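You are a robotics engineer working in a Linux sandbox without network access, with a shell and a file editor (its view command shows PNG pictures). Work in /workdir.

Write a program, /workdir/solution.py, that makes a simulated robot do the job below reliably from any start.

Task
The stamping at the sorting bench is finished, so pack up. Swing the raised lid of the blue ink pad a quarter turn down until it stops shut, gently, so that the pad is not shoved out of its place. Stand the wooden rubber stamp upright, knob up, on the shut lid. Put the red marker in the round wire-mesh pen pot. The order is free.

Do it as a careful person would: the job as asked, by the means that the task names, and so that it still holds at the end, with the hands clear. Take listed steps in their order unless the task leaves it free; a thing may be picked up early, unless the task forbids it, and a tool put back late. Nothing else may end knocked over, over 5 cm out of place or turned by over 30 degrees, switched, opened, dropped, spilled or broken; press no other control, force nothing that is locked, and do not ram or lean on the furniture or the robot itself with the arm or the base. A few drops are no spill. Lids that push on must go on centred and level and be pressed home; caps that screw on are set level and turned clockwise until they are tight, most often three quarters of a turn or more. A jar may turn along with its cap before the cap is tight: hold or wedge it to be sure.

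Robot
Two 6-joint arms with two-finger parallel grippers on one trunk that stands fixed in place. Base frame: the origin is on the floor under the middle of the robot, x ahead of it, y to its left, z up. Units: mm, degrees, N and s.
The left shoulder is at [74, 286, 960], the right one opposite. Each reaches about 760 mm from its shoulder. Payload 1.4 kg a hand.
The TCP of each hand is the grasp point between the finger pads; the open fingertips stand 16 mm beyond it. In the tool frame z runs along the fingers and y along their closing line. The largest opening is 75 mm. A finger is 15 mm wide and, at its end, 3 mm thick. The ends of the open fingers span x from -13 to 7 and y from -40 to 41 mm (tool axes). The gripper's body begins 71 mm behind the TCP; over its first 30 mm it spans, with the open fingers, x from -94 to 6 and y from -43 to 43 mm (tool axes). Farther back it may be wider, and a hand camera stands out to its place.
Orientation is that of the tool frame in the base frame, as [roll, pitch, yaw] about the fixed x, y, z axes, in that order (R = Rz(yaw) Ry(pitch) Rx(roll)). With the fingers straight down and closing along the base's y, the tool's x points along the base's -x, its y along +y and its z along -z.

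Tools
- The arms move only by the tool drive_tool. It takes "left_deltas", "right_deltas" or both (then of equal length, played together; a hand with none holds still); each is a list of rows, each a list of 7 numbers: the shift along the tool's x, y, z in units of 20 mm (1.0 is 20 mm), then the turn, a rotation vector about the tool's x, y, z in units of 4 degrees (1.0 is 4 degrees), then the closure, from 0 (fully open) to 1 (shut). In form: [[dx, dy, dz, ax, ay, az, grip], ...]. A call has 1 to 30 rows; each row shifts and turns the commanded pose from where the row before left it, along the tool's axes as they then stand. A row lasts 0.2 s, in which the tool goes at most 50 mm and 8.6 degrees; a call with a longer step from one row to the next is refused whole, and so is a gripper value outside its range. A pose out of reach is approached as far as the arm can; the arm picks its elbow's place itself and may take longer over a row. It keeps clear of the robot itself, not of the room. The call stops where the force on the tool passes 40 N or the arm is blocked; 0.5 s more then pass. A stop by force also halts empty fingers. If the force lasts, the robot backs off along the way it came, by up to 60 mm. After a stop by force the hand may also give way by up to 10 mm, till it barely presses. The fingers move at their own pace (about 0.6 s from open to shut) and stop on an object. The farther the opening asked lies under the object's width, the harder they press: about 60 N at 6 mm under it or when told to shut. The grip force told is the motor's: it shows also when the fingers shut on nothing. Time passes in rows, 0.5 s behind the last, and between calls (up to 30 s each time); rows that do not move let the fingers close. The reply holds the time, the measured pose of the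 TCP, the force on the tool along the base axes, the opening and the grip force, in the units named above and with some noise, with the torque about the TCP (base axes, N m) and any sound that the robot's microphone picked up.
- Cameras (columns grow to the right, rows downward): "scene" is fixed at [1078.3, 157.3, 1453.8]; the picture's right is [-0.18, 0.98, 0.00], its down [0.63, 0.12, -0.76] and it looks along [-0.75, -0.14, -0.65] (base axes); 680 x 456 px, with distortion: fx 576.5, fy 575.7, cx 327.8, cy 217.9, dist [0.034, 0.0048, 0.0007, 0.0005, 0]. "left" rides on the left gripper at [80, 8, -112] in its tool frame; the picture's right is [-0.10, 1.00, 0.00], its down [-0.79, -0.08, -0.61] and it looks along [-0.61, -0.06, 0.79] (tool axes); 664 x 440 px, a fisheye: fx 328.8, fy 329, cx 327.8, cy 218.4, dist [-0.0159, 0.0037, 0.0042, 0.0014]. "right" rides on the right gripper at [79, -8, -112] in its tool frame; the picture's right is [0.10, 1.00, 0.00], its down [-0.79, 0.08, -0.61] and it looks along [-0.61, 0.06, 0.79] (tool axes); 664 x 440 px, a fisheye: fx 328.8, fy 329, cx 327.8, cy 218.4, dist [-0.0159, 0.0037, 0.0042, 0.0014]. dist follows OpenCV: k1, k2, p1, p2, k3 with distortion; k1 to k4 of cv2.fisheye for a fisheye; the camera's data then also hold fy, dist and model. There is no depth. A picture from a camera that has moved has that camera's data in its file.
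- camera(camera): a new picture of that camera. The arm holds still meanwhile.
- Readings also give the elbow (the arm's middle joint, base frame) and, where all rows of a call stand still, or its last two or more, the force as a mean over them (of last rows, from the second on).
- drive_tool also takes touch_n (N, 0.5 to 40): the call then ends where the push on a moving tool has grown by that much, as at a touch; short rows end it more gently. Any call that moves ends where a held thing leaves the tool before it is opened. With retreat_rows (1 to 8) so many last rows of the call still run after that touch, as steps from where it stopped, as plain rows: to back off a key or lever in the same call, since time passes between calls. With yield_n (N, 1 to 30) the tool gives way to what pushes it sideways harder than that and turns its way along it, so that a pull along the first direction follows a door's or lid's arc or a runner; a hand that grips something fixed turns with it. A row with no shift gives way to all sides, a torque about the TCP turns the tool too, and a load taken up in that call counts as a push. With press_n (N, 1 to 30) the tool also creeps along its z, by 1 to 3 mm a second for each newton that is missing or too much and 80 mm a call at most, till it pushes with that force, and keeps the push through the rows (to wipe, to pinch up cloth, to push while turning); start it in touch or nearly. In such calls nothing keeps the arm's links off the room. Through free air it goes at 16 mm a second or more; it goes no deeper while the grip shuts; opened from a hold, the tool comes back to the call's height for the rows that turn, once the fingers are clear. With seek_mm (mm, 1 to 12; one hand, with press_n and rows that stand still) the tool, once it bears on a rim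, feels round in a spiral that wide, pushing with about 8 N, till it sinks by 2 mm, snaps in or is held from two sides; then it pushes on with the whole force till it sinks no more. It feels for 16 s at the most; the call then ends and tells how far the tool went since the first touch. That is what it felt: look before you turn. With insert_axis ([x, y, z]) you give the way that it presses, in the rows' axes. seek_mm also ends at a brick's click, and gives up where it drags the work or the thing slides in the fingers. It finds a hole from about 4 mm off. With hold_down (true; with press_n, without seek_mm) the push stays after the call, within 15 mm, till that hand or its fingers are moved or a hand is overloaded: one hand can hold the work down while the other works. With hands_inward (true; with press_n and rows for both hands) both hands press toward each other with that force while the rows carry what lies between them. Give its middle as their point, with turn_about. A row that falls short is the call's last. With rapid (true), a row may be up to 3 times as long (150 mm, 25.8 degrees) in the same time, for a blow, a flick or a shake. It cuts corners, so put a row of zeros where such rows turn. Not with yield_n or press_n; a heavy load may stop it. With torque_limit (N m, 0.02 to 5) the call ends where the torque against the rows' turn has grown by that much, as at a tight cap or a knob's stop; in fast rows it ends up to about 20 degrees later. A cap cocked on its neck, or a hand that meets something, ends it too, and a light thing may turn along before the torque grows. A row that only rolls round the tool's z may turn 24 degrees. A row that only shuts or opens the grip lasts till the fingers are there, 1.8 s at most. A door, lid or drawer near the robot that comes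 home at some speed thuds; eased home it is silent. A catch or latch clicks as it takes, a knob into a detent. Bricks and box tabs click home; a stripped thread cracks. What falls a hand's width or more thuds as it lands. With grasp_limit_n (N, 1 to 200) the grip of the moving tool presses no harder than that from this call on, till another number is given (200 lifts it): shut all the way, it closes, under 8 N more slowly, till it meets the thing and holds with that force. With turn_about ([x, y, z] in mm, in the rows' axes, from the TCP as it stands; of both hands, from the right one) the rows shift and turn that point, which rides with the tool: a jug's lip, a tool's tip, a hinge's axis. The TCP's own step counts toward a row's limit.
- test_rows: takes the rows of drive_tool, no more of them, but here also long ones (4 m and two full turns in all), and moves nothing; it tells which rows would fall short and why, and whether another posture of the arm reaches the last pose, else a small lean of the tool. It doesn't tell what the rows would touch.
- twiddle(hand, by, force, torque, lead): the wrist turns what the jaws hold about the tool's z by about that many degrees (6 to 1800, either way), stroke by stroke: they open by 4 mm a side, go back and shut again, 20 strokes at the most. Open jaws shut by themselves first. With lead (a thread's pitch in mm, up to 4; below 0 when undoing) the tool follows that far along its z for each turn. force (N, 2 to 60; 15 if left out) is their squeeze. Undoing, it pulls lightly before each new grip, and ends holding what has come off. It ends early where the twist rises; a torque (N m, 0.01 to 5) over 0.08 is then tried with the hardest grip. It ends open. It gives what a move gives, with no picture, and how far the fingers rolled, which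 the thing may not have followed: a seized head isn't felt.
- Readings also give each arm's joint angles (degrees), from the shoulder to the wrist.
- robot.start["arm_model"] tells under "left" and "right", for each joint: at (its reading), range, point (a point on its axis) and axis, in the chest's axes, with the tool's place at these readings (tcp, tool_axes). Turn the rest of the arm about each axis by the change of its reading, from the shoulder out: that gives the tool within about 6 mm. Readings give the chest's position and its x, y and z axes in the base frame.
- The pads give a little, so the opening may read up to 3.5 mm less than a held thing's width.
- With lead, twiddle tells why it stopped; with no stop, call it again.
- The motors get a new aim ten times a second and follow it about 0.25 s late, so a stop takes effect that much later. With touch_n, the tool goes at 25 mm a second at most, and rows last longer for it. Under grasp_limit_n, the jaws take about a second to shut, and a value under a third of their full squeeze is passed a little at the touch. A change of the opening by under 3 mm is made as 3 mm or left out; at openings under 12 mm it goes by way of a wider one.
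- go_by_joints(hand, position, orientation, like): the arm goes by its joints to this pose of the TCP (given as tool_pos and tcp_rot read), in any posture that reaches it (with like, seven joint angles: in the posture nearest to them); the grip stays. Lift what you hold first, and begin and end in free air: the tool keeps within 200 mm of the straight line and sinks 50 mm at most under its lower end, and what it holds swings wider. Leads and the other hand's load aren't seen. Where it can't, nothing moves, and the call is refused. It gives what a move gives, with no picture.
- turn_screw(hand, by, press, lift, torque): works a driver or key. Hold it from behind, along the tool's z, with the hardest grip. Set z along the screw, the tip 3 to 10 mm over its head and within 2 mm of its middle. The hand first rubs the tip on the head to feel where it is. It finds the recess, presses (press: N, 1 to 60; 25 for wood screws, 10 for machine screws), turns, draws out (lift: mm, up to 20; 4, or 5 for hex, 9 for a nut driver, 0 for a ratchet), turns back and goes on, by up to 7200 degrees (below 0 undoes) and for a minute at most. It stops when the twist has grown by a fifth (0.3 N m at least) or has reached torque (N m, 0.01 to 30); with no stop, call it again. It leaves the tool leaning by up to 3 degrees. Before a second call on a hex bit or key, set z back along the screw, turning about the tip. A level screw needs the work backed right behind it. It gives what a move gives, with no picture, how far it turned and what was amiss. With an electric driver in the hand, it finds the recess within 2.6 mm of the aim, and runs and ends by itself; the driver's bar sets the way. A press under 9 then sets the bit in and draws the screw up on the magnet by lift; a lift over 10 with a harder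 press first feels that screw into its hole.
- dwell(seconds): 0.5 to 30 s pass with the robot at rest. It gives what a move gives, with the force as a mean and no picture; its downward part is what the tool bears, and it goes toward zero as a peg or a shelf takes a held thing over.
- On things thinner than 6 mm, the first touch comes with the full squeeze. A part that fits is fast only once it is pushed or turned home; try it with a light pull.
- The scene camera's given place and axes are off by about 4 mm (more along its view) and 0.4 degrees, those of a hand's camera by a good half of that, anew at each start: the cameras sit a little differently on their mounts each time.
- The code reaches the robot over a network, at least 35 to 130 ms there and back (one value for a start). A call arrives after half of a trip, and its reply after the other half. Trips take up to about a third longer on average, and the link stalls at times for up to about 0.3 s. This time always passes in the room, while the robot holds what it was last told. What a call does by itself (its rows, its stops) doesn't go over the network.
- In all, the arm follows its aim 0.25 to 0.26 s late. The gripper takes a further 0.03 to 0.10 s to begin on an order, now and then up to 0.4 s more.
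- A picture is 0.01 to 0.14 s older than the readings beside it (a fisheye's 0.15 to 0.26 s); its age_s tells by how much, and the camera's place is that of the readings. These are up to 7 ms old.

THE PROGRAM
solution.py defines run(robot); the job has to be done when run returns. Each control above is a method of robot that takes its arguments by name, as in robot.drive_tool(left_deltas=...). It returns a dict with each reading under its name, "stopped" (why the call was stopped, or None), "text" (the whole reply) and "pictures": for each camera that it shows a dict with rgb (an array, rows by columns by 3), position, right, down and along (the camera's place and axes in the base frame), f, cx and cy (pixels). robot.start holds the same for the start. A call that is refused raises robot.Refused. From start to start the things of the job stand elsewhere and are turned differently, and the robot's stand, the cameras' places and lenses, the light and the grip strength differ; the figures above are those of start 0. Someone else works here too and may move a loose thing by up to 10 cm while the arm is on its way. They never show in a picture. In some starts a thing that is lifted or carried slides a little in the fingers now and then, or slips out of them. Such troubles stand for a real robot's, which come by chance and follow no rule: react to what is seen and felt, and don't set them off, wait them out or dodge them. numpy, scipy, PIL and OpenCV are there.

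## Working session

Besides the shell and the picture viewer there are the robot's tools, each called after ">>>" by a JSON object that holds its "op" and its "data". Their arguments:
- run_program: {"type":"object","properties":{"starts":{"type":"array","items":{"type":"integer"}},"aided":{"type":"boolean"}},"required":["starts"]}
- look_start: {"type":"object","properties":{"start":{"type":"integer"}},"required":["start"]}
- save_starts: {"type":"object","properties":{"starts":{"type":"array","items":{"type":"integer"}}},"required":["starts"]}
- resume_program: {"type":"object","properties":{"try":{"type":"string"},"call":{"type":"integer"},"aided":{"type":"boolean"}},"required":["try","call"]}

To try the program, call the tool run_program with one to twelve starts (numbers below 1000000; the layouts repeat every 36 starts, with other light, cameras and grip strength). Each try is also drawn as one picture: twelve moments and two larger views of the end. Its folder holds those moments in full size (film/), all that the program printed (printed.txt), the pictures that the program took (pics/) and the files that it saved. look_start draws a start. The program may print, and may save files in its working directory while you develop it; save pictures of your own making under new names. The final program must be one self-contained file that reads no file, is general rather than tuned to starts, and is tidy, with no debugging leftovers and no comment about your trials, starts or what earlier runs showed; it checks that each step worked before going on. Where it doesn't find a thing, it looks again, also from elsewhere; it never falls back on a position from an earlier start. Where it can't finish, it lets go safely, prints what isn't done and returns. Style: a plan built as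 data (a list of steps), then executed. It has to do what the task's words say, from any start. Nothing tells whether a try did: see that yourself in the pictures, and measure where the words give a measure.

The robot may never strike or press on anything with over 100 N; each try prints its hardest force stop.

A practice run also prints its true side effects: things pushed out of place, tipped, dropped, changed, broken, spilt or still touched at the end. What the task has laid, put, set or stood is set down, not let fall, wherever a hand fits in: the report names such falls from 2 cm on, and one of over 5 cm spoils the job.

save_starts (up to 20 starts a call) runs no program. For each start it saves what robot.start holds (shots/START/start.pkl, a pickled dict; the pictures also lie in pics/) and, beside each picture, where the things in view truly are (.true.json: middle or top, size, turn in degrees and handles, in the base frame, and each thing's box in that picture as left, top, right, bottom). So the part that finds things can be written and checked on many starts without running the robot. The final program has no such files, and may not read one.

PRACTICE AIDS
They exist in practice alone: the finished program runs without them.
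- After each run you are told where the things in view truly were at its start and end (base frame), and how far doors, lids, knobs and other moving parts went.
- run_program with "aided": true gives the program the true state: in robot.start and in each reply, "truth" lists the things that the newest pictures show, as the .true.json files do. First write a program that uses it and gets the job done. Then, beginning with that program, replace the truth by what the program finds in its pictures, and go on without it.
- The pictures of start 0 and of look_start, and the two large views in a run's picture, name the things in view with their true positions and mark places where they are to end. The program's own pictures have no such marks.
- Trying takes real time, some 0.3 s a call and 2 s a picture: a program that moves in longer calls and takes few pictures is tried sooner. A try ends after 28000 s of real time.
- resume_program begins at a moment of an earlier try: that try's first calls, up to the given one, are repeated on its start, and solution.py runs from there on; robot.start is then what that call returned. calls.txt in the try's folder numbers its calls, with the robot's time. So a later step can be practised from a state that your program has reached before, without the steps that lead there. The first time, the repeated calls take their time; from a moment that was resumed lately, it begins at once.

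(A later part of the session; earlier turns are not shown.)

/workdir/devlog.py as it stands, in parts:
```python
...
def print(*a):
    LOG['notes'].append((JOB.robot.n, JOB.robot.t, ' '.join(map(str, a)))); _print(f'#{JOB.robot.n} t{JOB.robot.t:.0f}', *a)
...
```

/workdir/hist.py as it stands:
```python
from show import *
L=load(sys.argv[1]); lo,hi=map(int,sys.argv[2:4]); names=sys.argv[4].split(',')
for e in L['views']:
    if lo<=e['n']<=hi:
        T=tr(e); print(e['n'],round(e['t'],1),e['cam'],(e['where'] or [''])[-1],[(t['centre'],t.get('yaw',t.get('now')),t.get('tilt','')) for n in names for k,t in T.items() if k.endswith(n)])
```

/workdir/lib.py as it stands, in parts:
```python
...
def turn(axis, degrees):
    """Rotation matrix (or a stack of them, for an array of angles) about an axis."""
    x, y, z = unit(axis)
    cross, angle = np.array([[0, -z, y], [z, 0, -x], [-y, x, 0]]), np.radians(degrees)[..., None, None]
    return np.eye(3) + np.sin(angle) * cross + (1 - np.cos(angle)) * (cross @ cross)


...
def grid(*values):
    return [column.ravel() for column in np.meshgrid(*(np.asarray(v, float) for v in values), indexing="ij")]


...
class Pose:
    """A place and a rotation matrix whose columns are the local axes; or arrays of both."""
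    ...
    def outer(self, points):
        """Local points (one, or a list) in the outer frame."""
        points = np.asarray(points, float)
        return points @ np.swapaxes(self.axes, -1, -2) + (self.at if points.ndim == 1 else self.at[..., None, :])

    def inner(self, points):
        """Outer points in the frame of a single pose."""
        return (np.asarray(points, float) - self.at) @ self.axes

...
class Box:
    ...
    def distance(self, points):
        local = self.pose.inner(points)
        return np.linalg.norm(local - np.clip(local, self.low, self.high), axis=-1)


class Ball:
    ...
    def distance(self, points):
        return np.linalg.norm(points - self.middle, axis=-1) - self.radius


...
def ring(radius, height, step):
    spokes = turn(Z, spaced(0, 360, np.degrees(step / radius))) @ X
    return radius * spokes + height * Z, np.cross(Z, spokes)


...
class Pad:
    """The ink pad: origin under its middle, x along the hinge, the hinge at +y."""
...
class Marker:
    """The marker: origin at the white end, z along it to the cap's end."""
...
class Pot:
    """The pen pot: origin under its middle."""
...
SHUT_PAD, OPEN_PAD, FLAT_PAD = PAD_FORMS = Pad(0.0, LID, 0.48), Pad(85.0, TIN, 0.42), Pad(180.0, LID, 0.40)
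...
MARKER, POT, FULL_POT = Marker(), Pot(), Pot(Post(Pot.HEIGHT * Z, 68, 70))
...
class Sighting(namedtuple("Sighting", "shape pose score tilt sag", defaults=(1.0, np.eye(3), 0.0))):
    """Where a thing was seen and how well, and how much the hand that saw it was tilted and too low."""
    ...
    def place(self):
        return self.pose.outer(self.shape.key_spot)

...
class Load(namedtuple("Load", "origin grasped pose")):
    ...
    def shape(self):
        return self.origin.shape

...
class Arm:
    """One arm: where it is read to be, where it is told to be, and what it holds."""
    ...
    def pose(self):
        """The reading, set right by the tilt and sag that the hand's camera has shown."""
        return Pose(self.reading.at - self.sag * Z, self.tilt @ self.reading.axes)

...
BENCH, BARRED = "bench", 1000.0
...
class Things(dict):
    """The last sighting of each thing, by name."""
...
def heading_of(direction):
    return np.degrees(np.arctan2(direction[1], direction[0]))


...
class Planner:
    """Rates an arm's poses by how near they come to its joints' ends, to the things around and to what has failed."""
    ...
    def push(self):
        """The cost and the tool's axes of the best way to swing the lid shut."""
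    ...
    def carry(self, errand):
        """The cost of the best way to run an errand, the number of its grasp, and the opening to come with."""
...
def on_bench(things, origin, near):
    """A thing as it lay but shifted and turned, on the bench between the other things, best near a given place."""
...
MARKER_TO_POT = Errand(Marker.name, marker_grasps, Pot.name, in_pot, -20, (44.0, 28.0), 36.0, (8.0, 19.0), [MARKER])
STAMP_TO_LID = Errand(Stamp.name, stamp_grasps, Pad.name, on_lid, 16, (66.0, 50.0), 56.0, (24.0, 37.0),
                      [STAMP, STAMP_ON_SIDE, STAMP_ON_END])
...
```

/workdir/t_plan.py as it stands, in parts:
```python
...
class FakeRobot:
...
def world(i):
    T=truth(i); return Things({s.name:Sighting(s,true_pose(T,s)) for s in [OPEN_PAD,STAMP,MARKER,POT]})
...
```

>>> {"op": "run_program", "data": {"starts": [2001,2002,2003,2004,2005,2006,2007,2009,2011,2012,2065,2072], "aided": true}}

```text
start 2001: the program ran to its end; ended at 244 s after 153 calls; force stops 0; side effects: none; picture: runs/075_start2001/film.png
truly, at the start (base frame, mm): ink pad lid middle [560.0, -74.0, 764.0], turned to 85.0 degrees (shut 0.0, open 180.0); rubber stamp middle [536.0, -239.0, 759.0], turned -96.0 degrees; ink pad middle [584.0, -43.0, 726.0], turned 142.0 degrees; red marker middle [565.0, 55.0, 727.0], turned -90.0 degrees; pen pot middle [476.0, 330.0, 769.0], turned -85.0 degrees
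truly, at the end (base frame, mm): ink pad lid middle [586.0, -42.0, 733.0], turned to -0.0 degrees (shut 0.0, open 180.0); rubber stamp middle [585.0, -43.0, 775.0], turned -51.0 degrees; ink pad middle [586.0, -42.0, 726.0], turned 142.0 degrees; red marker middle [464.0, 309.0, 809.0], turned 74.0 degrees; pen pot middle [476.0, 330.0, 769.0], turned -85.0 degrees; marker cap middle [476.0, 332.0, 747.0], turned 74.0 degrees
truly, parts that move: ink pad lid turns from 0 (shut) to 180 (open) degrees: 85 at the start, -0 to 85 on the way, -0 at the end; large catalogue cover turns from 0 (shut) to 178 (open) degrees: -0 at the start, -0 to -0 on the way, -0 at the end
#153 t244 All done.

start 2002: the program ran to its end; ended at 242 s after 153 calls; force stops 0; side effects: none; picture: runs/075_start2002/film.png
truly, at the start (base frame, mm): ink pad lid middle [560.0, -45.0, 764.0], turned to 85.0 degrees (shut 0.0, open 180.0); rubber stamp middle [377.0, -84.0, 759.0], turned 128.0 degrees; ink pad middle [537.0, -14.0, 726.0], turned -143.0 degrees; red marker middle [515.0, 105.0, 727.0], turned -90.0 degrees; pen pot middle [496.0, 242.0, 769.0], turned 57.0 degrees; marker cap middle [582.0, 105.0, 727.0], turned -90.0 degrees
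truly, at the end (base frame, mm): ink pad lid middle [537.0, -14.0, 733.0], turned to -0.0 degrees (shut 0.0, open 180.0); rubber stamp middle [538.0, -14.0, 775.0], turned 37.0 degrees; ink pad middle [537.0, -14.0, 726.0], turned -143.0 degrees; red marker middle [501.0, 242.0, 814.0], turned -75.0 degrees; pen pot middle [496.0, 242.0, 769.0], turned 57.0 degrees
truly, parts that move: ink pad lid turns from 0 (shut) to 180 (open) degrees: 85 at the start, -0 to 85 on the way, -0 at the end
#153 t242 All done.

start 2003: the program ran to its end; ended at 246 s after 149 calls; force stops 0; side effects: none; picture: runs/075_start2003/film.png
truly, at the start (base frame, mm): ink pad lid middle [567.0, -233.0, 764.0], turned to 85.0 degrees (shut 0.0, open 180.0); rubber stamp middle [388.0, -290.0, 759.0], turned 69.0 degrees; ink pad middle [528.0, -233.0, 726.0], turned -90.0 degrees; red marker middle [565.0, 5.0, 727.0], turned -90.0 degrees; pen pot middle [422.0, 99.0, 769.0], turned 52.0 degrees
truly, at the end (base frame, mm): ink pad lid middle [528.0, -233.0, 733.0], turned to -0.0 degrees (shut 0.0, open 180.0); rubber stamp middle [530.0, -235.0, 775.0], turned 89.0 degrees; ink pad middle [528.0, -233.0, 726.0], turned -90.0 degrees; red marker middle [434.0, 112.0, 802.0], turned 104.0 degrees; pen pot middle [422.0, 99.0, 769.0], turned 52.0 degrees
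truly, parts that move: ink pad lid turns from 0 (shut) to 180 (open) degrees: 85 at the start, -0 to 85 on the way, -0 at the end; large catalogue cover turns from 0 (shut) to 178 (open) degrees: -0 at the start, -0 to -0 on the way, -0 at the end
#149 t246 All done.

start 2004: the program ran to its end; ended at 238 s after 146 calls; force stops 0; side effects: none; picture: runs/075_start2004/film.png
truly, at the start (base frame, mm): ink pad lid middle [565.0, -71.0, 764.0], turned to 85.0 degrees (shut 0.0, open 180.0); rubber stamp middle [440.0, -207.0, 759.0], turned -170.0 degrees; ink pad middle [562.0, -110.0, 726.0], turned -5.0 degrees; red marker middle [615.0, 55.0, 727.0], turned -90.0 degrees; pen pot middle [470.0, 274.0, 769.0], turned -116.0 degrees
truly, at the end (base frame, mm): ink pad lid middle [562.0, -110.0, 733.0], turned to -0.0 degrees (shut 0.0, open 180.0); rubber stamp middle [563.0, -112.0, 775.0], turned 144.0 degrees; ink pad middle [562.0, -110.0, 726.0], turned -5.0 degrees; red marker middle [459.0, 260.0, 803.0], turned -24.0 degrees; pen pot middle [470.0, 274.0, 769.0], turned -116.0 degrees; marker cap middle [484.0, 287.0, 747.0], turned -24.0 degrees
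truly, parts that move: ink pad lid turns from 0 (shut) to 180 (open) degrees: 85 at the start, -0 to 85 on the way, -0 at the end
#146 t238 All done.

start 2005: the program ran to its end; ended at 252 s after 143 calls; force stops 0; side effects: none; picture: runs/075_start2005/film.png
truly, at the start (base frame, mm): ink pad lid middle [552.0, -213.0, 764.0], turned to 85.0 degrees (shut 0.0, open 180.0); rubber stamp middle [306.0, -258.0, 759.0], turned -93.0 degrees; ink pad middle [530.0, -181.0, 726.0], turned -145.0 degrees; red marker middle [465.0, 105.0, 727.0], turned -90.0 degrees; pen pot middle [490.0, 282.0, 769.0], turned 84.0 degrees; marker cap middle [532.0, 105.0, 727.0], turned -90.0 degrees
truly, at the end (base frame, mm): ink pad lid middle [530.0, -181.0, 733.0], turned to -0.0 degrees (shut 0.0, open 180.0); rubber stamp middle [529.0, -174.0, 775.0], turned -147.0 degrees; ink pad middle [530.0, -181.0, 726.0], turned -145.0 degrees; red marker middle [480.0, 267.0, 802.0], turned 48.0 degrees; pen pot middle [490.0, 282.0, 769.0], turned 84.0 degrees; marker cap middle [503.0, 295.0, 746.0], turned 48.0 degrees
truly, parts that move: ink pad lid turns from 0 (shut) to 180 (open) degrees: 85 at the start, -0 to 85 on the way, -0 at the end; large catalogue cover turns from 0 (shut) to 178 (open) degrees: -0 at the start, -0 to -0 on the way, -0 at the end
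#143 t252 All done.

start 2006: the program ran to its end; ended at 228 s after 148 calls; force stops 0; side effects: none; picture: runs/075_start2006/film.png
truly, at the start (base frame, mm): ink pad lid middle [483.0, -85.0, 764.0], turned to 85.0 degrees (shut 0.0, open 180.0); rubber stamp middle [341.0, -180.0, 759.0], turned -147.0 degrees; ink pad middle [477.0, -46.0, 726.0], turned -171.0 degrees; red marker middle [515.0, 55.0, 727.0], turned -90.0 degrees; pen pot middle [343.0, 68.0, 769.0], turned -8.0 degrees; marker cap middle [581.0, 55.0, 727.0], turned -90.0 degrees
truly, at the end (base frame, mm): ink pad lid middle [478.0, -45.0, 733.0], turned to -0.0 degrees (shut 0.0, open 180.0); rubber stamp middle [483.0, -47.0, 775.0], turned -172.0 degrees; ink pad middle [478.0, -45.0, 726.0], turned -171.0 degrees; red marker middle [328.0, 56.0, 803.0], turned -43.0 degrees; pen pot middle [341.0, 68.0, 769.0], turned -6.0 degrees
truly, parts that move: ink pad lid turns from 0 (shut) to 180 (open) degrees: 85 at the start, -0 to 85 on the way, -0 at the end
#148 t228 All done.

start 2007: the program ran to its end; ended at 254 s after 152 calls; force stops 0; side effects: none; picture: runs/075_start2007/film.png
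truly, at the start (base frame, mm): ink pad lid middle [511.0, -76.0, 764.0], turned to 85.0 degrees (shut 0.0, open 180.0); rubber stamp middle [348.0, -175.0, 759.0], turned -170.0 degrees; ink pad middle [540.0, -102.0, 726.0], turned 48.0 degrees; red marker middle [515.0, 5.0, 727.0], turned -90.0 degrees; pen pot middle [464.0, 115.0, 769.0], turned -61.0 degrees; marker cap middle [581.0, 5.0, 727.0], turned -90.0 degrees
truly, at the end (base frame, mm): ink pad lid middle [541.0, -102.0, 733.0], turned to -0.0 degrees (shut 0.0, open 180.0); rubber stamp middle [543.0, -103.0, 775.0], turned -117.0 degrees; ink pad middle [541.0, -102.0, 726.0], turned 48.0 degrees; red marker middle [459.0, 111.0, 814.0], turned -31.0 degrees; pen pot middle [464.0, 116.0, 769.0], turned -60.0 degrees
truly, parts that move: ink pad lid turns from 0 (shut) to 180 (open) degrees: 85 at the start, -0 to 85 on the way, -0 at the end
#152 t254 All done.

start 2009: the program ran to its end; ended at 232 s after 141 calls; force stops 0; side effects: none; picture: runs/075_start2009/film.png
truly, at the start (base frame, mm): ink pad lid middle [448.0, -245.0, 764.0], turned to 85.0 degrees (shut 0.0, open 180.0); rubber stamp middle [352.0, -193.0, 759.0], turned -131.0 degrees; ink pad middle [483.0, -227.0, 726.0], turned 117.0 degrees; red marker middle [515.0, 55.0, 727.0], turned -90.0 degrees; pen pot middle [517.0, 140.0, 769.0], turned -131.0 degrees; marker cap middle [581.0, 55.0, 727.0], turned -90.0 degrees
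truly, at the end (base frame, mm): ink pad lid middle [486.0, -226.0, 733.0], turned to -0.0 degrees (shut 0.0, open 180.0); rubber stamp middle [493.0, -225.0, 775.0], turned 118.0 degrees; ink pad middle [486.0, -226.0, 726.0], turned 117.0 degrees; red marker middle [516.0, 166.0, 812.0], turned -104.0 degrees; pen pot middle [517.0, 140.0, 769.0], turned -131.0 degrees
truly, parts that move: ink pad lid turns from 0 (shut) to 180 (open) degrees: 85 at the start, -0 to 85 on the way, -0 at the end; large catalogue cover turns from 0 (shut) to 178 (open) degrees: -0 at the start, -0 to -0 on the way, -0 at the end
#141 t232 All done.

start 2011: the program ran to its end; ended at 246 s after 149 calls; force stops 0; side effects: none; picture: runs/075_start2011/film.png
truly, at the start (base frame, mm): ink pad lid middle [569.0, -226.0, 764.0], turned to 85.0 degrees (shut 0.0, open 180.0); rubber stamp middle [371.0, -265.0, 759.0], turned 0.0 degrees; ink pad middle [537.0, -204.0, 726.0], turned -125.0 degrees; red marker middle [515.0, 55.0, 727.0], turned -90.0 degrees; pen pot middle [486.0, 292.0, 769.0], turned -129.0 degrees; marker cap middle [581.0, 55.0, 727.0], turned -90.0 degrees
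truly, at the end (base frame, mm): ink pad lid middle [537.0, -204.0, 733.0], turned to -0.0 degrees (shut 0.0, open 180.0); rubber stamp middle [540.0, -205.0, 775.0], turned 54.0 degrees; ink pad middle [537.0, -204.0, 726.0], turned -125.0 degrees; red marker middle [503.0, 312.0, 810.0], turned 88.0 degrees; pen pot middle [486.0, 292.0, 769.0], turned -129.0 degrees; marker cap middle [490.0, 293.0, 748.0], turned 88.0 degrees
truly, parts that move: ink pad lid turns from 0 (shut) to 180 (open) degrees: 85 at the start, -0 to 85 on the way, -0 at the end; large catalogue cover turns from 0 (shut) to 178 (open) degrees: -0 at the start, -0 to -0 on the way, -0 at the end
#149 t246 All done.

start 2012: the program ran to its end; ended at 239 s after 135 calls; force stops 0; side effects: none; picture: runs/075_start2012/film.png
truly, at the start (base frame, mm): ink pad lid middle [563.0, -52.0, 764.0], turned to 85.0 degrees (shut 0.0, open 180.0); rubber stamp middle [329.0, -319.0, 759.0], turned 82.0 degrees; ink pad middle [570.0, -90.0, 726.0], turned 10.0 degrees; red marker middle [515.0, 55.0, 727.0], turned -90.0 degrees; pen pot middle [494.0, 213.0, 769.0], turned 12.0 degrees; marker cap middle [581.0, 55.0, 727.0], turned -90.0 degrees
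truly, at the end (base frame, mm): ink pad lid middle [571.0, -90.0, 733.0], turned to -0.0 degrees (shut 0.0, open 180.0); rubber stamp middle [572.0, -88.0, 775.0], turned -170.0 degrees; ink pad middle [571.0, -90.0, 726.0], turned 10.0 degrees; red marker middle [499.0, 231.0, 802.0], turned 109.0 degrees; pen pot middle [494.0, 213.0, 769.0], turned 12.0 degrees
truly, parts that move: ink pad lid turns from 0 (shut) to 180 (open) degrees: 85 at the start, -0 to 85 on the way, -0 at the end
#135 t239 All done.

start 2065: the program ran to its end; ended at 646 s after 240 calls; force stops 0; side effects: none; picture: runs/075_start2065/film.png
truly, at the start (base frame, mm): ink pad lid middle [202.0, -490.0, 764.0], turned to 85.0 degrees (shut 0.0, open 180.0); rubber stamp middle [139.0, -519.0, 759.0], turned -116.0 degrees; ink pad middle [223.0, -457.0, 726.0], turned 147.0 degrees; red marker middle [403.0, -325.0, 727.0], turned -135.0 degrees; pen pot middle [467.0, -70.0, 769.0], turned 7.0 degrees; marker cap middle [450.0, -372.0, 727.0], turned -135.0 degrees; oblong clear tub middle [523.0, -536.0, 754.0], turned -137.0 degrees; oblong transfer offcut middle [334.0, -727.0, 725.0], its own corners [[342.0, -698.0, 724.0], [307.0, -736.0, 724.0], [327.0, -755.0, 724.0], [362.0, -717.0, 724.0]], 100% lying open; cut-out transfer middle [363.0, -731.0, 725.0], its own corners [[361.0, -695.0, 724.0], [327.0, -730.0, 726.0], [376.0, -753.0, 724.0], [385.0, -744.0, 724.0]], 100% lying open
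truly, at the end (base frame, mm): ink pad lid middle [170.0, -403.0, 733.0], turned to -0.0 degrees (shut 0.0, open 180.0); rubber stamp middle [251.0, -365.0, 759.0], turned -25.0 degrees; ink pad middle [170.0, -403.0, 726.0], turned 146.0 degrees; red marker middle [468.0, -88.0, 803.0], turned 92.0 degrees; pen pot middle [467.0, -70.0, 769.0], turned 7.0 degrees; oblong transfer offcut middle [334.0, -727.0, 725.0], its own corners [[342.0, -698.0, 724.0], [307.0, -736.0, 724.0], [327.0, -755.0, 724.0], [362.0, -717.0, 724.0]], 100% lying open; cut-out transfer middle [363.0, -731.0, 725.0], its own corners [[361.0, -695.0, 724.0], [327.0, -730.0, 726.0], [376.0, -753.0, 724.0], [385.0, -744.0, 724.0]], 100% lying open; oblong clear tub middle [523.0, -536.0, 754.0], turned -137.0 degrees; pointed transfer offcut middle [336.0, -776.0, 724.0], its own corners [[333.0, -758.0, 724.0], [333.0, -758.0, 724.0], [335.0, -792.0, 724.0], [352.0, -779.0, 724.0]], 100% lying open
truly, parts that move: ink pad lid turns from 0 (shut) to 180 (open) degrees: 85 at the start, -0 to 85 on the way, -0 at the end; large catalogue cover turns from 0 (shut) to 178 (open) degrees: -0 at the start, -0 to -0 on the way, -0 at the end
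#103 t164 setback: there is no free way to take the rubber stamp
#103 t164 setback: the stamp is not standing on the lid
#104 t164 setback: there is no free way to take the rubber stamp
#104 t164 setback: the stamp is not standing on the lid
#105 t164 setback: there is no free way to take the rubber stamp
#105 t164 setback: the stamp is not standing on the lid
#116 t271 setback: there is no free way to take the rubber stamp
#116 t271 setback: the stamp is not standing on the lid
#117 t271 setback: there is no free way to take the rubber stamp
#117 t271 setback: the stamp is not standing on the lid
#118 t271 setback: there is no free way to take the rubber stamp
#118 t271 setback: the stamp is not standing on the lid
#163 t434 setback: the ink pad is not where it was
#168 t440 setback: the ink pad is not where it was
#173 t446 setback: the ink pad is not where it was
#197 t481 setback: the stamp is not standing on the lid
#226 t580 setback: the ink pad was not found
#226 t580 setback: the stamp is not standing on the lid
#239 t621 setback: there is no free way to take the rubber stamp
#239 t621 setback: the stamp is not standing on the lid
#240 t646 Not done: stand the stamp on the shut lid.

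start 2072: the program ran to its end; ended at 232 s after 148 calls; force stops 0; side effects: none; picture: runs/075_start2072/film.png
truly, at the start (base frame, mm): ink pad lid middle [297.0, -400.0, 764.0], turned to 85.0 degrees (shut 0.0, open 180.0); rubber stamp middle [166.0, -522.0, 759.0], turned 46.0 degrees; ink pad middle [277.0, -433.0, 726.0], turned -32.0 degrees; red marker middle [403.0, -325.0, 727.0], turned -135.0 degrees; pen pot middle [453.0, -42.0, 769.0], turned -102.0 degrees; marker cap middle [450.0, -372.0, 727.0], turned -135.0 degrees; oblong clear tub middle [523.0, -536.0, 754.0], turned -137.0 degrees
truly, at the end (base frame, mm): ink pad lid middle [276.0, -433.0, 733.0], turned to -0.0 degrees (shut 0.0, open 180.0); rubber stamp middle [277.0, -435.0, 775.0], turned 132.0 degrees; ink pad middle [276.0, -433.0, 726.0], turned -32.0 degrees; red marker middle [438.0, -30.0, 803.0], turned 112.0 degrees; pen pot middle [453.0, -41.0, 769.0], turned -102.0 degrees; oblong transfer offcut middle [335.0, -727.0, 725.0], its own corners [[342.0, -698.0, 724.0], [307.0, -736.0, 724.0], [327.0, -755.0, 724.0], [363.0, -717.0, 724.0]], 100% lying open; cut-out transfer middle [363.0, -731.0, 725.0], its own corners [[361.0, -695.0, 724.0], [327.0, -730.0, 726.0], [376.0, -753.0, 724.0], [385.0, -744.0, 724.0]], 100% lying open; oblong clear tub middle [523.0, -536.0, 754.0], turned -137.0 degrees; pointed transfer offcut middle [337.0, -776.0, 724.0], its own corners [[333.0, -758.0, 724.0], [333.0, -758.0, 724.0], [335.0, -792.0, 724.0], [352.0, -779.0, 724.0]], 100% lying open
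truly, parts that move: ink pad lid turns from 0 (shut) to 180 (open) degrees: 85 at the start, -0 to 85 on the way, -0 at the end; large catalogue cover turns from 0 (shut) to 178 (open) degrees: -0 at the start, -0 to -0 on the way, -0 at the end
#148 t232 All done.
```

```bash
cd /workdir; export OMP_NUM_THREADS=1 OPENBLAS_NUM_THREADS=1; python hist.py 75:2065 0 240 pad,stamp | awk '{k=$5$6$7$10$11$12; if(k!=p)print; p=k}' | cut -c1-150; python show.py 75:2065 finds 150 200 | grep -v scene | grep again | cut -c1-170; python show.py 75:2065 views "[103,163,173,197]" 0.9
```

```text
3 7.4 scene locate [([223.0, -457.0, 726.0], 147.0, 0), ([139.0, -519.0, 759.0], -116.0, 0)]
32 73.0 scene glance [([170.0, -403.0, 726.0], 146.0, 0), ([139.0, -519.0, 759.0], -116.0, 0)]
160 432.1 scene glance [([170.0, -403.0, 726.0], 146.0, 0), ([137.0, -512.0, 815.0], -116.0, 1)]
162 434.2 scene glance [([170.0, -403.0, 726.0], 146.0, 0), ([139.0, -513.0, 804.0], -118.0, 1)]
165 437.8 scene glance [([170.0, -403.0, 726.0], 146.0, 0), ([138.0, -511.0, 851.0], -118.0, 1)]
167 440.2 scene glance [([170.0, -403.0, 726.0], 146.0, 0), ([140.0, -514.0, 804.0], -118.0, 1)]
170 443.6 scene glance [([170.0, -403.0, 726.0], 146.0, 0), ([139.0, -510.0, 851.0], -118.0, 1)]
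172 446.0 scene glance [([170.0, -403.0, 726.0], 146.0, 0), ([140.0, -515.0, 805.0], -118.0, 1)]
175 449.4 scene glance [([170.0, -403.0, 726.0], 146.0, 0), ([139.0, -511.0, 851.0], -118.0, 1)]
195 476.7 right check_stamp [([170.0, -403.0, 726.0], 146.0, 0), ([251.0, -365.0, 759.0], -25.0, 0)]
151 right approach/confirm again STAMP share 1.0 -> ('STAMP', [137, -517, 740], 3.06, 'tilt', 0.7, 'sag', -1.0) off 1 {} 
157 right pick/confirm again STAMP share 1.0 -> ('STAMP', [137, -517, 740], 2.99, 'tilt', 0.5, 'sag', 0.4) off 0 {} 
163 right set_down/look again SHUT_PAD share 0.81 -> None off None {} 
168 right set_down/look again SHUT_PAD share 0.81 -> None off None {} 
173 right set_down/look again SHUT_PAD share 0.81 -> None off None {} 
[103, 163, 173, 197]
```

View /workdir/v/s.png

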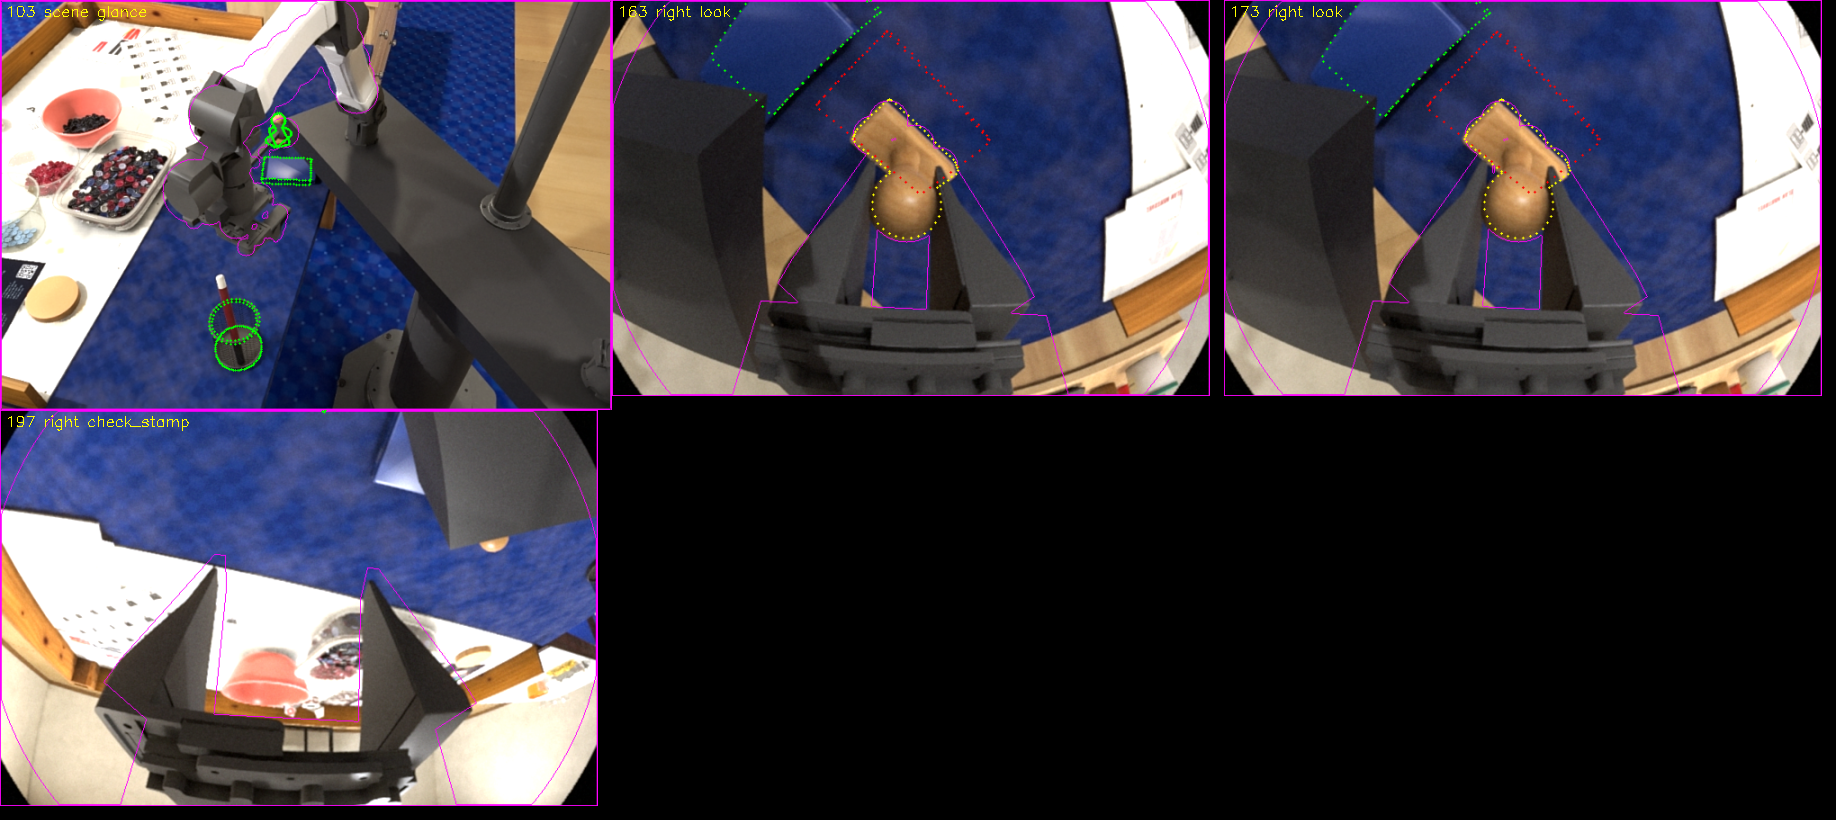

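```bash
cd /workdir; export OMP_NUM_THREADS=1 OPENBLAS_NUM_THREADS=1; cat t_moved.py | head -40; sed -n 1,16p t_plan.py; python show.py 75:2065 finds 119 150 | grep PAD | cut -c1-170 | head -20
```

```text
from show import *
for d in sorted(glob.glob('/workdir/runs/0*')):
    try: L=pickle.load(open(d+'/log.pkl','rb'))
    except Exception: continue
    if not isinstance(L,dict) or 'views' not in L: continue
    prev={}; out=[]
    for e in L['views']:
        if not e.get('truth'): continue
        T=tr(e)
        for n in ('ink pad','pen pot','red marker','rubber stamp'):
            if n in T:
                c=np.array(T[n]['centre'])
                if n in prev and np.linalg.norm(c-prev[n][0])>18 and abs(c[2]-prev[n][0][2])<2 and c[2]<{'ink pad':728,'pen pot':771,'red marker':729,'rubber stamp':761}[n]:
                    dl=((c-prev[n][0])@turn(Z,prev[n][1]))[:2].round().tolist()
                    out.append(f"{n[-6:]}#{prev[n][3]}-{e['n']}{(e['where'] or ['',''])[-2:]} d{dl} yaw{(T[n]['yaw']-prev[n][1]+180)%360-180:.0f}"+(f" lid {prev[n][2]}->{T.get('ink pad lid',{}).get('now')}" if n=='ink pad' else ''))
                prev[n]=(c,T[n]['yaw'],T.get('ink pad lid',{}).get('now'),e['n'])
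    if out: print(d[14:],' | '.join(out)[:330])
    else: print(d[14:],end='; ')
from dev import *
import multiprocessing as mp
class FakeRobot:
    def __init__(s,i): s.start=pickle.load(open(f'shots/{i}/start.pkl','rb'))
def world(i):
    T=truth(i); return Things({s.name:Sighting(s,true_pose(T,s)) for s in [OPEN_PAD,STAMP,MARKER,POT]})
def desc(a,p):
    q,sl=a.linkage.inverse(p); return f"{q.round().astype(int).tolist()} tilt {np.degrees(np.arccos(-p.axes[2,2])):.0f}".replace(', ',',')
def one(i):
    r=FakeRobot(i); W=world(i); s=f'{i}: '; t0=time.time()
    A=[Arm(r,h) for h in ('left','right')]
    s+='push '+' '.join(f'{Planner(a,W).push()[0]:.1f}' for a in A)
    W[Pad.name]=W[Pad.name]._replace(shape=SHUT_PAD)
    for E in (MARKER_TO_POT,STAMP_TO_LID):
        P=[(*Planner(a,W).carry(E),a) for a in A]
        s+=' | '+E.name[-6:]+' '+' '.join(f'{p[0]:.1f}' for p in P)
120 scene do/locate any None share None -> ('SHUT_PAD', [176, -417, 728], 1.02, 'tilt', 0.0, 'sag', 0.1) off None {'SHUT_PAD': 1.02} 
123 left locate/search any None share None -> ('SHUT_PAD', [143, -511, 728], 1.52, 'tilt', 6.3, 'sag', -2.3) off None {'SHUT_PAD': 1.52} 
127 right locate/search any None share None -> ('SHUT_PAD', [68, -443, 728], 0.07, 'tilt', 0.2, 'sag', -0.0) off None {'SHUT_PAD': 0.07} 
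129 right locate/search any None share None -> ('SHUT_PAD', [298, 121, 728], 0.49, 'tilt', 1.7, 'sag', -1.4) off None {'SHUT_PAD': 0.49} 
131 right locate/search any None share None -> ('SHUT_PAD', [188, -403, 728], 0.65, 'tilt', 3.5, 'sag', -1.9) off None {'SHUT_PAD': 0.65} 
133 right locate/search any None share None -> ('SHUT_PAD', [165, -401, 728], 0.38, 'tilt', 2.0, 'sag', -2.3) off None {'SHUT_PAD': 0.38} 
135 right locate/search any None share None -> ('SHUT_PAD', [181, -412, 728], 0.85, 'tilt', 1.3, 'sag', -0.7) off None {'SHUT_PAD': 0.85} 
139 left locate/search any None share None -> ('SHUT_PAD', [141, -511, 728], 1.51, 'tilt', 6.6, 'sag', -3.6) off None {'SHUT_PAD': 1.51} 
143 scene look/glance any None share None -> ('SHUT_PAD', [176, -418, 728], 0.29, 'tilt', 0.0, 'sag', 0.0) off None {'SHUT_PAD': 0.29} 
143 scene look/glance again SHUT_PAD share 0.74 -> None off None {} 
144 right pick/look any None share None -> ('SHUT_PAD', [176, -412, 728], 0.48, 'tilt', 0.0, 'sag', 0.0) off None {'SHUT_PAD': 0.48} 
144 right pick/look again SHUT_PAD share 1.0 -> None off None {} 
147 scene confirm/glance any None share None -> ('SHUT_PAD', [177, -418, 728], 0.32, 'tilt', 0.1, 'sag', 0.0) off None {'SHUT_PAD': 0.32} 
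147 scene confirm/glance again SHUT_PAD share 0.74 -> None off None {} 
150 scene confirm/glance any None share None -> ('SHUT_PAD', [176, -418, 728], 0.34, 'tilt', 0.0, 'sag', -0.0) off None {'SHUT_PAD': 0.34} 
150 scene confirm/glance again SHUT_PAD share 0.74 -> None off None {} 
```

```bash
cd /workdir; export OMP_NUM_THREADS=1 OPENBLAS_NUM_THREADS=1; python show.py 75:2065 views "[120,123,131,135,144,139]" 0.75; python t_moved.py 2>/dev/null | tr ';' '\n' | grep -E " d\[" | grep -E "^ ?0(5|6|7)" | sed -E 's/\[.(do|look|confirm|locate|approach|pick|set_down|shut_lid|check_lid|lead_pad)[^]]*\]//g' | cut -c1-110 | tail -32
```

```text
[120, 123, 131, 135, 139, 144]
054_start42 en pot#39-42 d[-66.0, 18.0] yaw1
 054_start9 nk pad#14-19 d[-68.0, -33.0] yaw-12 lid 85.0->180.0
055_start11 nk pad#16-18 d[-41.0, -51.0] yaw-11 lid 180.0->180.0
 056_start63 en pot#33-36 d[-7.0, -81.0] yaw-1
 056_start69 nk pad#16-27 d[-79.0, -17.0] yaw1 lid 85.0->-0.0
 057_start73 nk pad#13-15 d[8.0, -18.0] yaw1 lid 85.0->100.9 | nk pad#15-16 d[25.0, -55.0] yaw3 lid 100.9->180
057_start74 nk pad#13-15 d[53.0, -35.0] yaw11 lid 85.0->120.4 | nk pad#15-16 d[21.0, -16.0] yaw7 lid 120.4->18
 057_start77 nk pad#14-17 d[-59.0, -6.0] yaw-10 lid 85.0->85.8
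 057_start80 nk pad#17-26 d[-85.0, -30.0] yaw-1 lid 85.0->-0.0
 057_start84 nk pad#17-25 d[50.0, 9.0] yaw1 lid 85.0->-0.0
 060_start16 nk pad#19-39 d[4.0, -88.0] yaw1 lid 180.0->180.0
 061_start0 nk pad#59-72['restore_pad', 'survey_pad'] d[-15.0, -13.0] yaw-37 lid 72.3->80.5
061_start16 nk pad#22-37 d[-6.0, 22.0] yaw27 lid 180.0->180.0 | nk pad#85-99['restore_pad', 'survey_pad'] d[-9
 061_start5 nk pad#219-227 d[-52.0, -19.0] yaw-8 lid 78.1->-0.0
 062_start0 nk pad#58-77['restore_pad', 'survey_pad'] d[-0.0, -23.0] yaw-35 lid 79.8->89.4
 062_start20 nk pad#59-70['restore_pad', 'survey_pad'] d[-7.0, -21.0] yaw23 lid 74.6->68.9
 063_start18 nk pad#84-100['restore_pad', 'survey_pad'] d[-16.0, 10.0] yaw35 lid 82.5->75.3 | nk pad#115-126 d
 063_start24 nk pad#54-73['restore_pad', 'survey_pad'] d[20.0, -1.0] yaw-58 lid 180.0->92.8 | nk pad#85-98['re
063_start36 nk pad#55-70['restore_pad', 'survey_pad'] d[39.0, -40.0] yaw-37 lid 84.5->78.4 | nk pad#81-99['res
 064_start0 nk pad#128-131 d[64.0, -9.0] yaw10 lid 78.3->78.0 | nk pad#155-173['restore_pad', 'survey_pad'] d[
 064_start18 nk pad#64-82['restore_pad', 'survey_pad'] d[-5.0, 19.0] yaw43 lid 86.9->76.3
 065_start86 nk pad#19-28 d[69.0, 4.0] yaw0 lid 85.0->-0.0
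 065_start91 en pot#30-33 d[83.0, -22.0] yaw-3
 065_start93 nk pad#13-16 d[-35.0, 12.0] yaw-7 lid 85.0->84.8
065_start94 nk pad#13-20 d[58.0, -80.0] yaw13 lid 85.0->180.0 | nk pad#44-61 d[-9.0, 19.0] yaw13 lid 180.0->18
065_start95 nk pad#31-43['restore_pad', 'survey_pad'] d[30.0, -3.0] yaw-5 lid 85.0->86.6 | nk pad#58-76['resto
 066_start94 en pot#28-31 d[-1.0, 65.0] yaw2
066_start95 nk pad#13-15 d[52.0, -47.0] yaw9 lid 85.0->180.0
 073_start10 nk pad#45-47 d[-80.0, 5.0] yaw-19 lid 180.0->180.0 | nk pad#66-84 d[50.0, -1.0] yaw39 lid 180.0->
 073_start23 nk pad#47-49 d[-60.0, 10.0] yaw-14 lid 180.0->180.0 | nk pad#127-145['restore_pad', 'survey_pad']
 074_start2010 en pot#66-68 d[-51.0, 3.0] yaw3
 075_start2065 nk pad#22-32 d[74.0, -16.0] yaw-1 lid 85.0->-0.0
```

View /workdir/v/s.png

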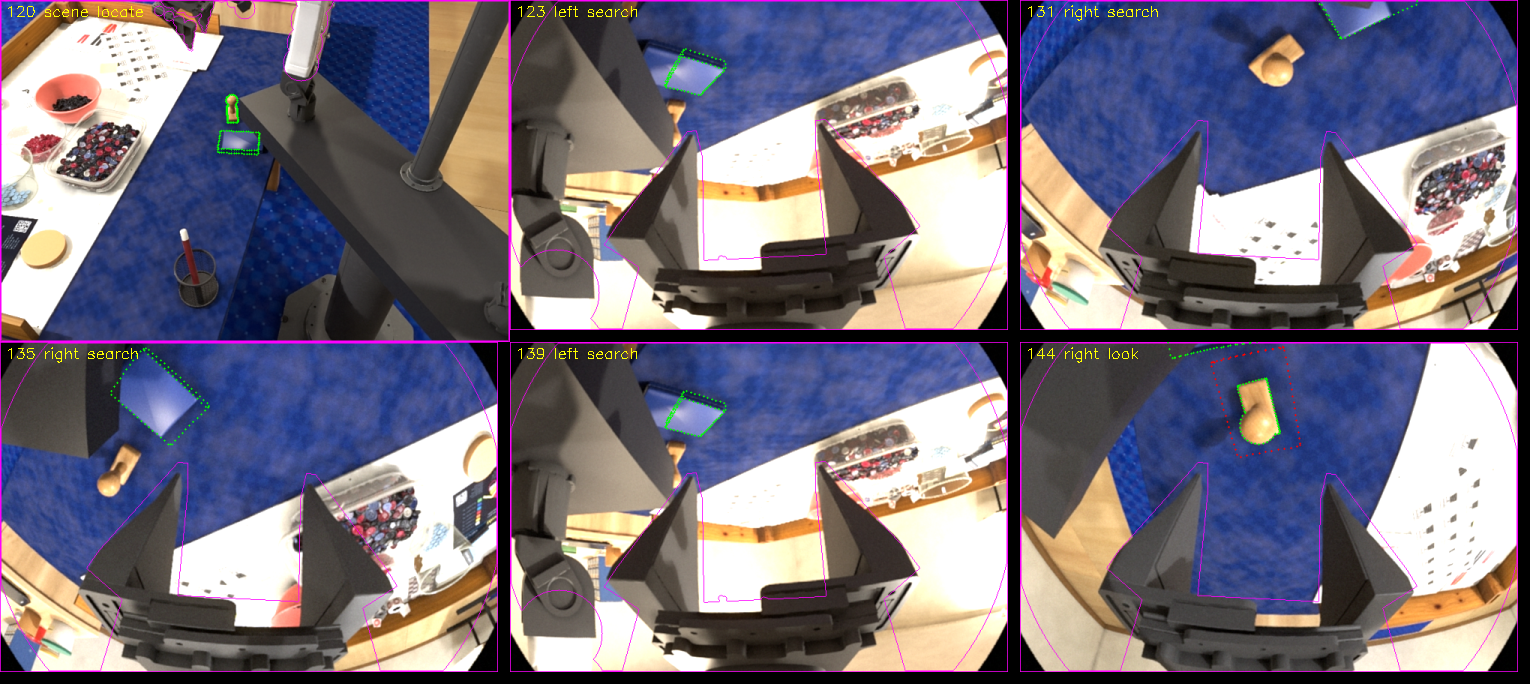

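```bash
cd /workdir; export OMP_NUM_THREADS=1 OPENBLAS_NUM_THREADS=1; cat > t_shift.py <<'E'
from t_plan import *
def shifted(k,name):
    i=k%36; rng=np.random.default_rng(k); W=world(i); old=W[name]; m=W[Marker.name].pose
    u=m.axes[:,2]*[1,1,0]; u0=W[Marker.name].place@u
    for _ in range(80):
        new=old._replace(pose=Pose(old.pose.at+rng.uniform(45,100)*turn(Z,rng.uniform(0,360))@X,turn(Z,rng.uniform(-15,15))@old.pose.axes))
        pts=new.pose.outer(np.array(list(product([-55,0,55],[-36,0,36],[5.]))) if name==Pad.name else ring(40,5,20)[0])
        if (pts@u).min()>u0-235 and (pts@u).max()<u0+135 and all(min(s.distance(W[n].pose.inner(pts)).min() for s in W[n].shape.solids)>10 for n in W if n!=name):
            W[name]=new; return W,[Arm(FakeRobot(i),h) for h in ('left','right')]
def relay(W,A,E):
    least=lambda W: min(Planner(a,W).carry(E)[0] for a in A)
    c=least(W)
    if c<BARRED: return c
    o=W[E.name]; goals,entries,cost=on_bench(W,o,W[E.target].place)
    cost+=[least(Things({**W,E.name:o._replace(pose=g)})) for g in goals]
    return 200+min(Planner(a,W).carry(E._replace(target=BENCH,goals=lambda t:(goals,entries,cost)))[0] for a in A)
def two(k):
    name=Pot.name if k>=1000 else Pad.name
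    s=shifted(k,name)
    if not s: return
    W,A=s; c=[min(Planner(a,W).push()[0] for a in A)]; W[Pad.name]=W[Pad.name]._replace(shape=SHUT_PAD)
    c.append(relay(W,A,MARKER_TO_POT)); del W[Marker.name]; W[Pot.name]=W[Pot.name]._replace(shape=FULL_POT); c.append(relay(W,A,STAMP_TO_LID))
    return np.minimum(c,1000),f'{k} ({k%36}) {name} {W[name].place[:2].round()} {heading_of(W[name].pose.axes[:,0]):.0f} {np.minimum(c,1000).round()}'
if __name__=='__main__':
    R=[]
    with mp.Pool(2) as p:
        for s in p.imap(two,eval(sys.argv[1])):
            if s:
                R.append(s[0])
                if max(s[0])>40: print(s[1],flush=True)
    R=np.array(R); print(len(R),(R<BARRED).mean(0).round(3),(R<40).mean(0).round(3))
E
time timeout 575 python t_shift.py "list(range(288))+list(range(1000,1108))"
```

```text
85 (13) ink pad [ 176. -449.] 146 [1000.    2.   11.]
101 (29) ink pad [ 422. -152.] 126 [1000.    3.    1.]
121 (13) ink pad [ 199. -381.] 157 [1000.    2.    8.]
1031 (23) pen pot [501.  74.] 57 [  1. 211.   1.]
1052 (8) pen pot [455. 116.] -74 [  1. 208.   1.]
1066 (22) pen pot [461. 184.] 43 [  1. 205.   2.]
1067 (23) pen pot [514.  71.] 37 [   1. 1000.    1.]
1096 (16) pen pot [525. 124.] 172 [   0. 1000.    1.]
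1103 (23) pen pot [420.  41.] 54 [   1. 1000.    1.]
396 [0.992 0.992 1.   ] [0.992 0.985 1.   ]
real	3m24.480s
user	6m27.023s
sys	0m1.730s
```

```bash
cd /workdir; export OMP_NUM_THREADS=1 OPENBLAS_NUM_THREADS=1; cat > t_tmp.py <<'E'
from t_shift import *
import lib
W=world(13); A=[Arm(FakeRobot(13),h) for h in ('left','right')]; del W[Marker.name]
def goals(offs):
    def f(things):
        yaw,k=grid(range(0,360,15),range(len(offs))); o=np.array(offs)[k.astype(int)]
        g=things[Pad.name].pose@Pose(np.insert(o,2,Pad.TOP,axis=1),turn(Z,yaw))
        return g,g.shifted(25*Z),3*np.square(np.sin(np.radians(yaw)))+np.hypot(*o.T)/2
    return f
for xy in [(170,-403),(176,-417),(160,-420),(150,-440),(180,-390),(190,-380),(165,-390)]:
    W[Pad.name]=Sighting(SHUT_PAD,Pose([*xy,720],turn(Z,146)))
    print(xy,[round(min(1000,relay(W,A,STAMP_TO_LID._replace(goals=goals(o))))) for o in ([(0,0)],[(0,0),(20,0),(-20,0),(0,12),(0,-12)],list(product([-22,0,22],[-12,0,12])),list(product([-30,0,30],[-16,0,16])))],flush=True)
E
python t_tmp.py; timeout 500 python t_shift.py "[13+36*k for k in range(8,27)]+[20+36*k for k in range(8,27)]+[15+36*k for k in range(8,27)]"
```

```text
(170, -403) [1000, 30, 26, 22]
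(176, -417) [1000, 20, 17, 19]
(160, -420) [1000, 1000, 1000, 27]
(150, -440) [1000, 22, 18, 19]
(180, -390) [1000, 22, 17, 19]
(190, -380) [24, 14, 14, 17]
(165, -390) [1000, 1000, 37, 26]
337 (13) ink pad [ 211. -412.] 155 [1000.    2.    2.]
373 (13) ink pad [ 128. -478.] 156 [1000.    2.    2.]
409 (13) ink pad [ 185. -408.] 132 [1000.    2. 1000.]
481 (13) ink pad [ 157. -395.] 133 [1000.    2. 1000.]
517 (13) ink pad [ 156. -400.] 139 [1000.    2. 1000.]
589 (13) ink pad [ 215. -377.] 155 [1000.    2.    2.]
697 (13) ink pad [ 190. -420.] 158 [1000.    2.   13.]
769 (13) ink pad [ 179. -419.] 145 [1000.    2. 1000.]
344 (20) ink pad [ 206. -388.] -18 [1000.    1.    4.]
57 [0.842 1.    0.93 ] [0.842 1.    0.93 ]
```

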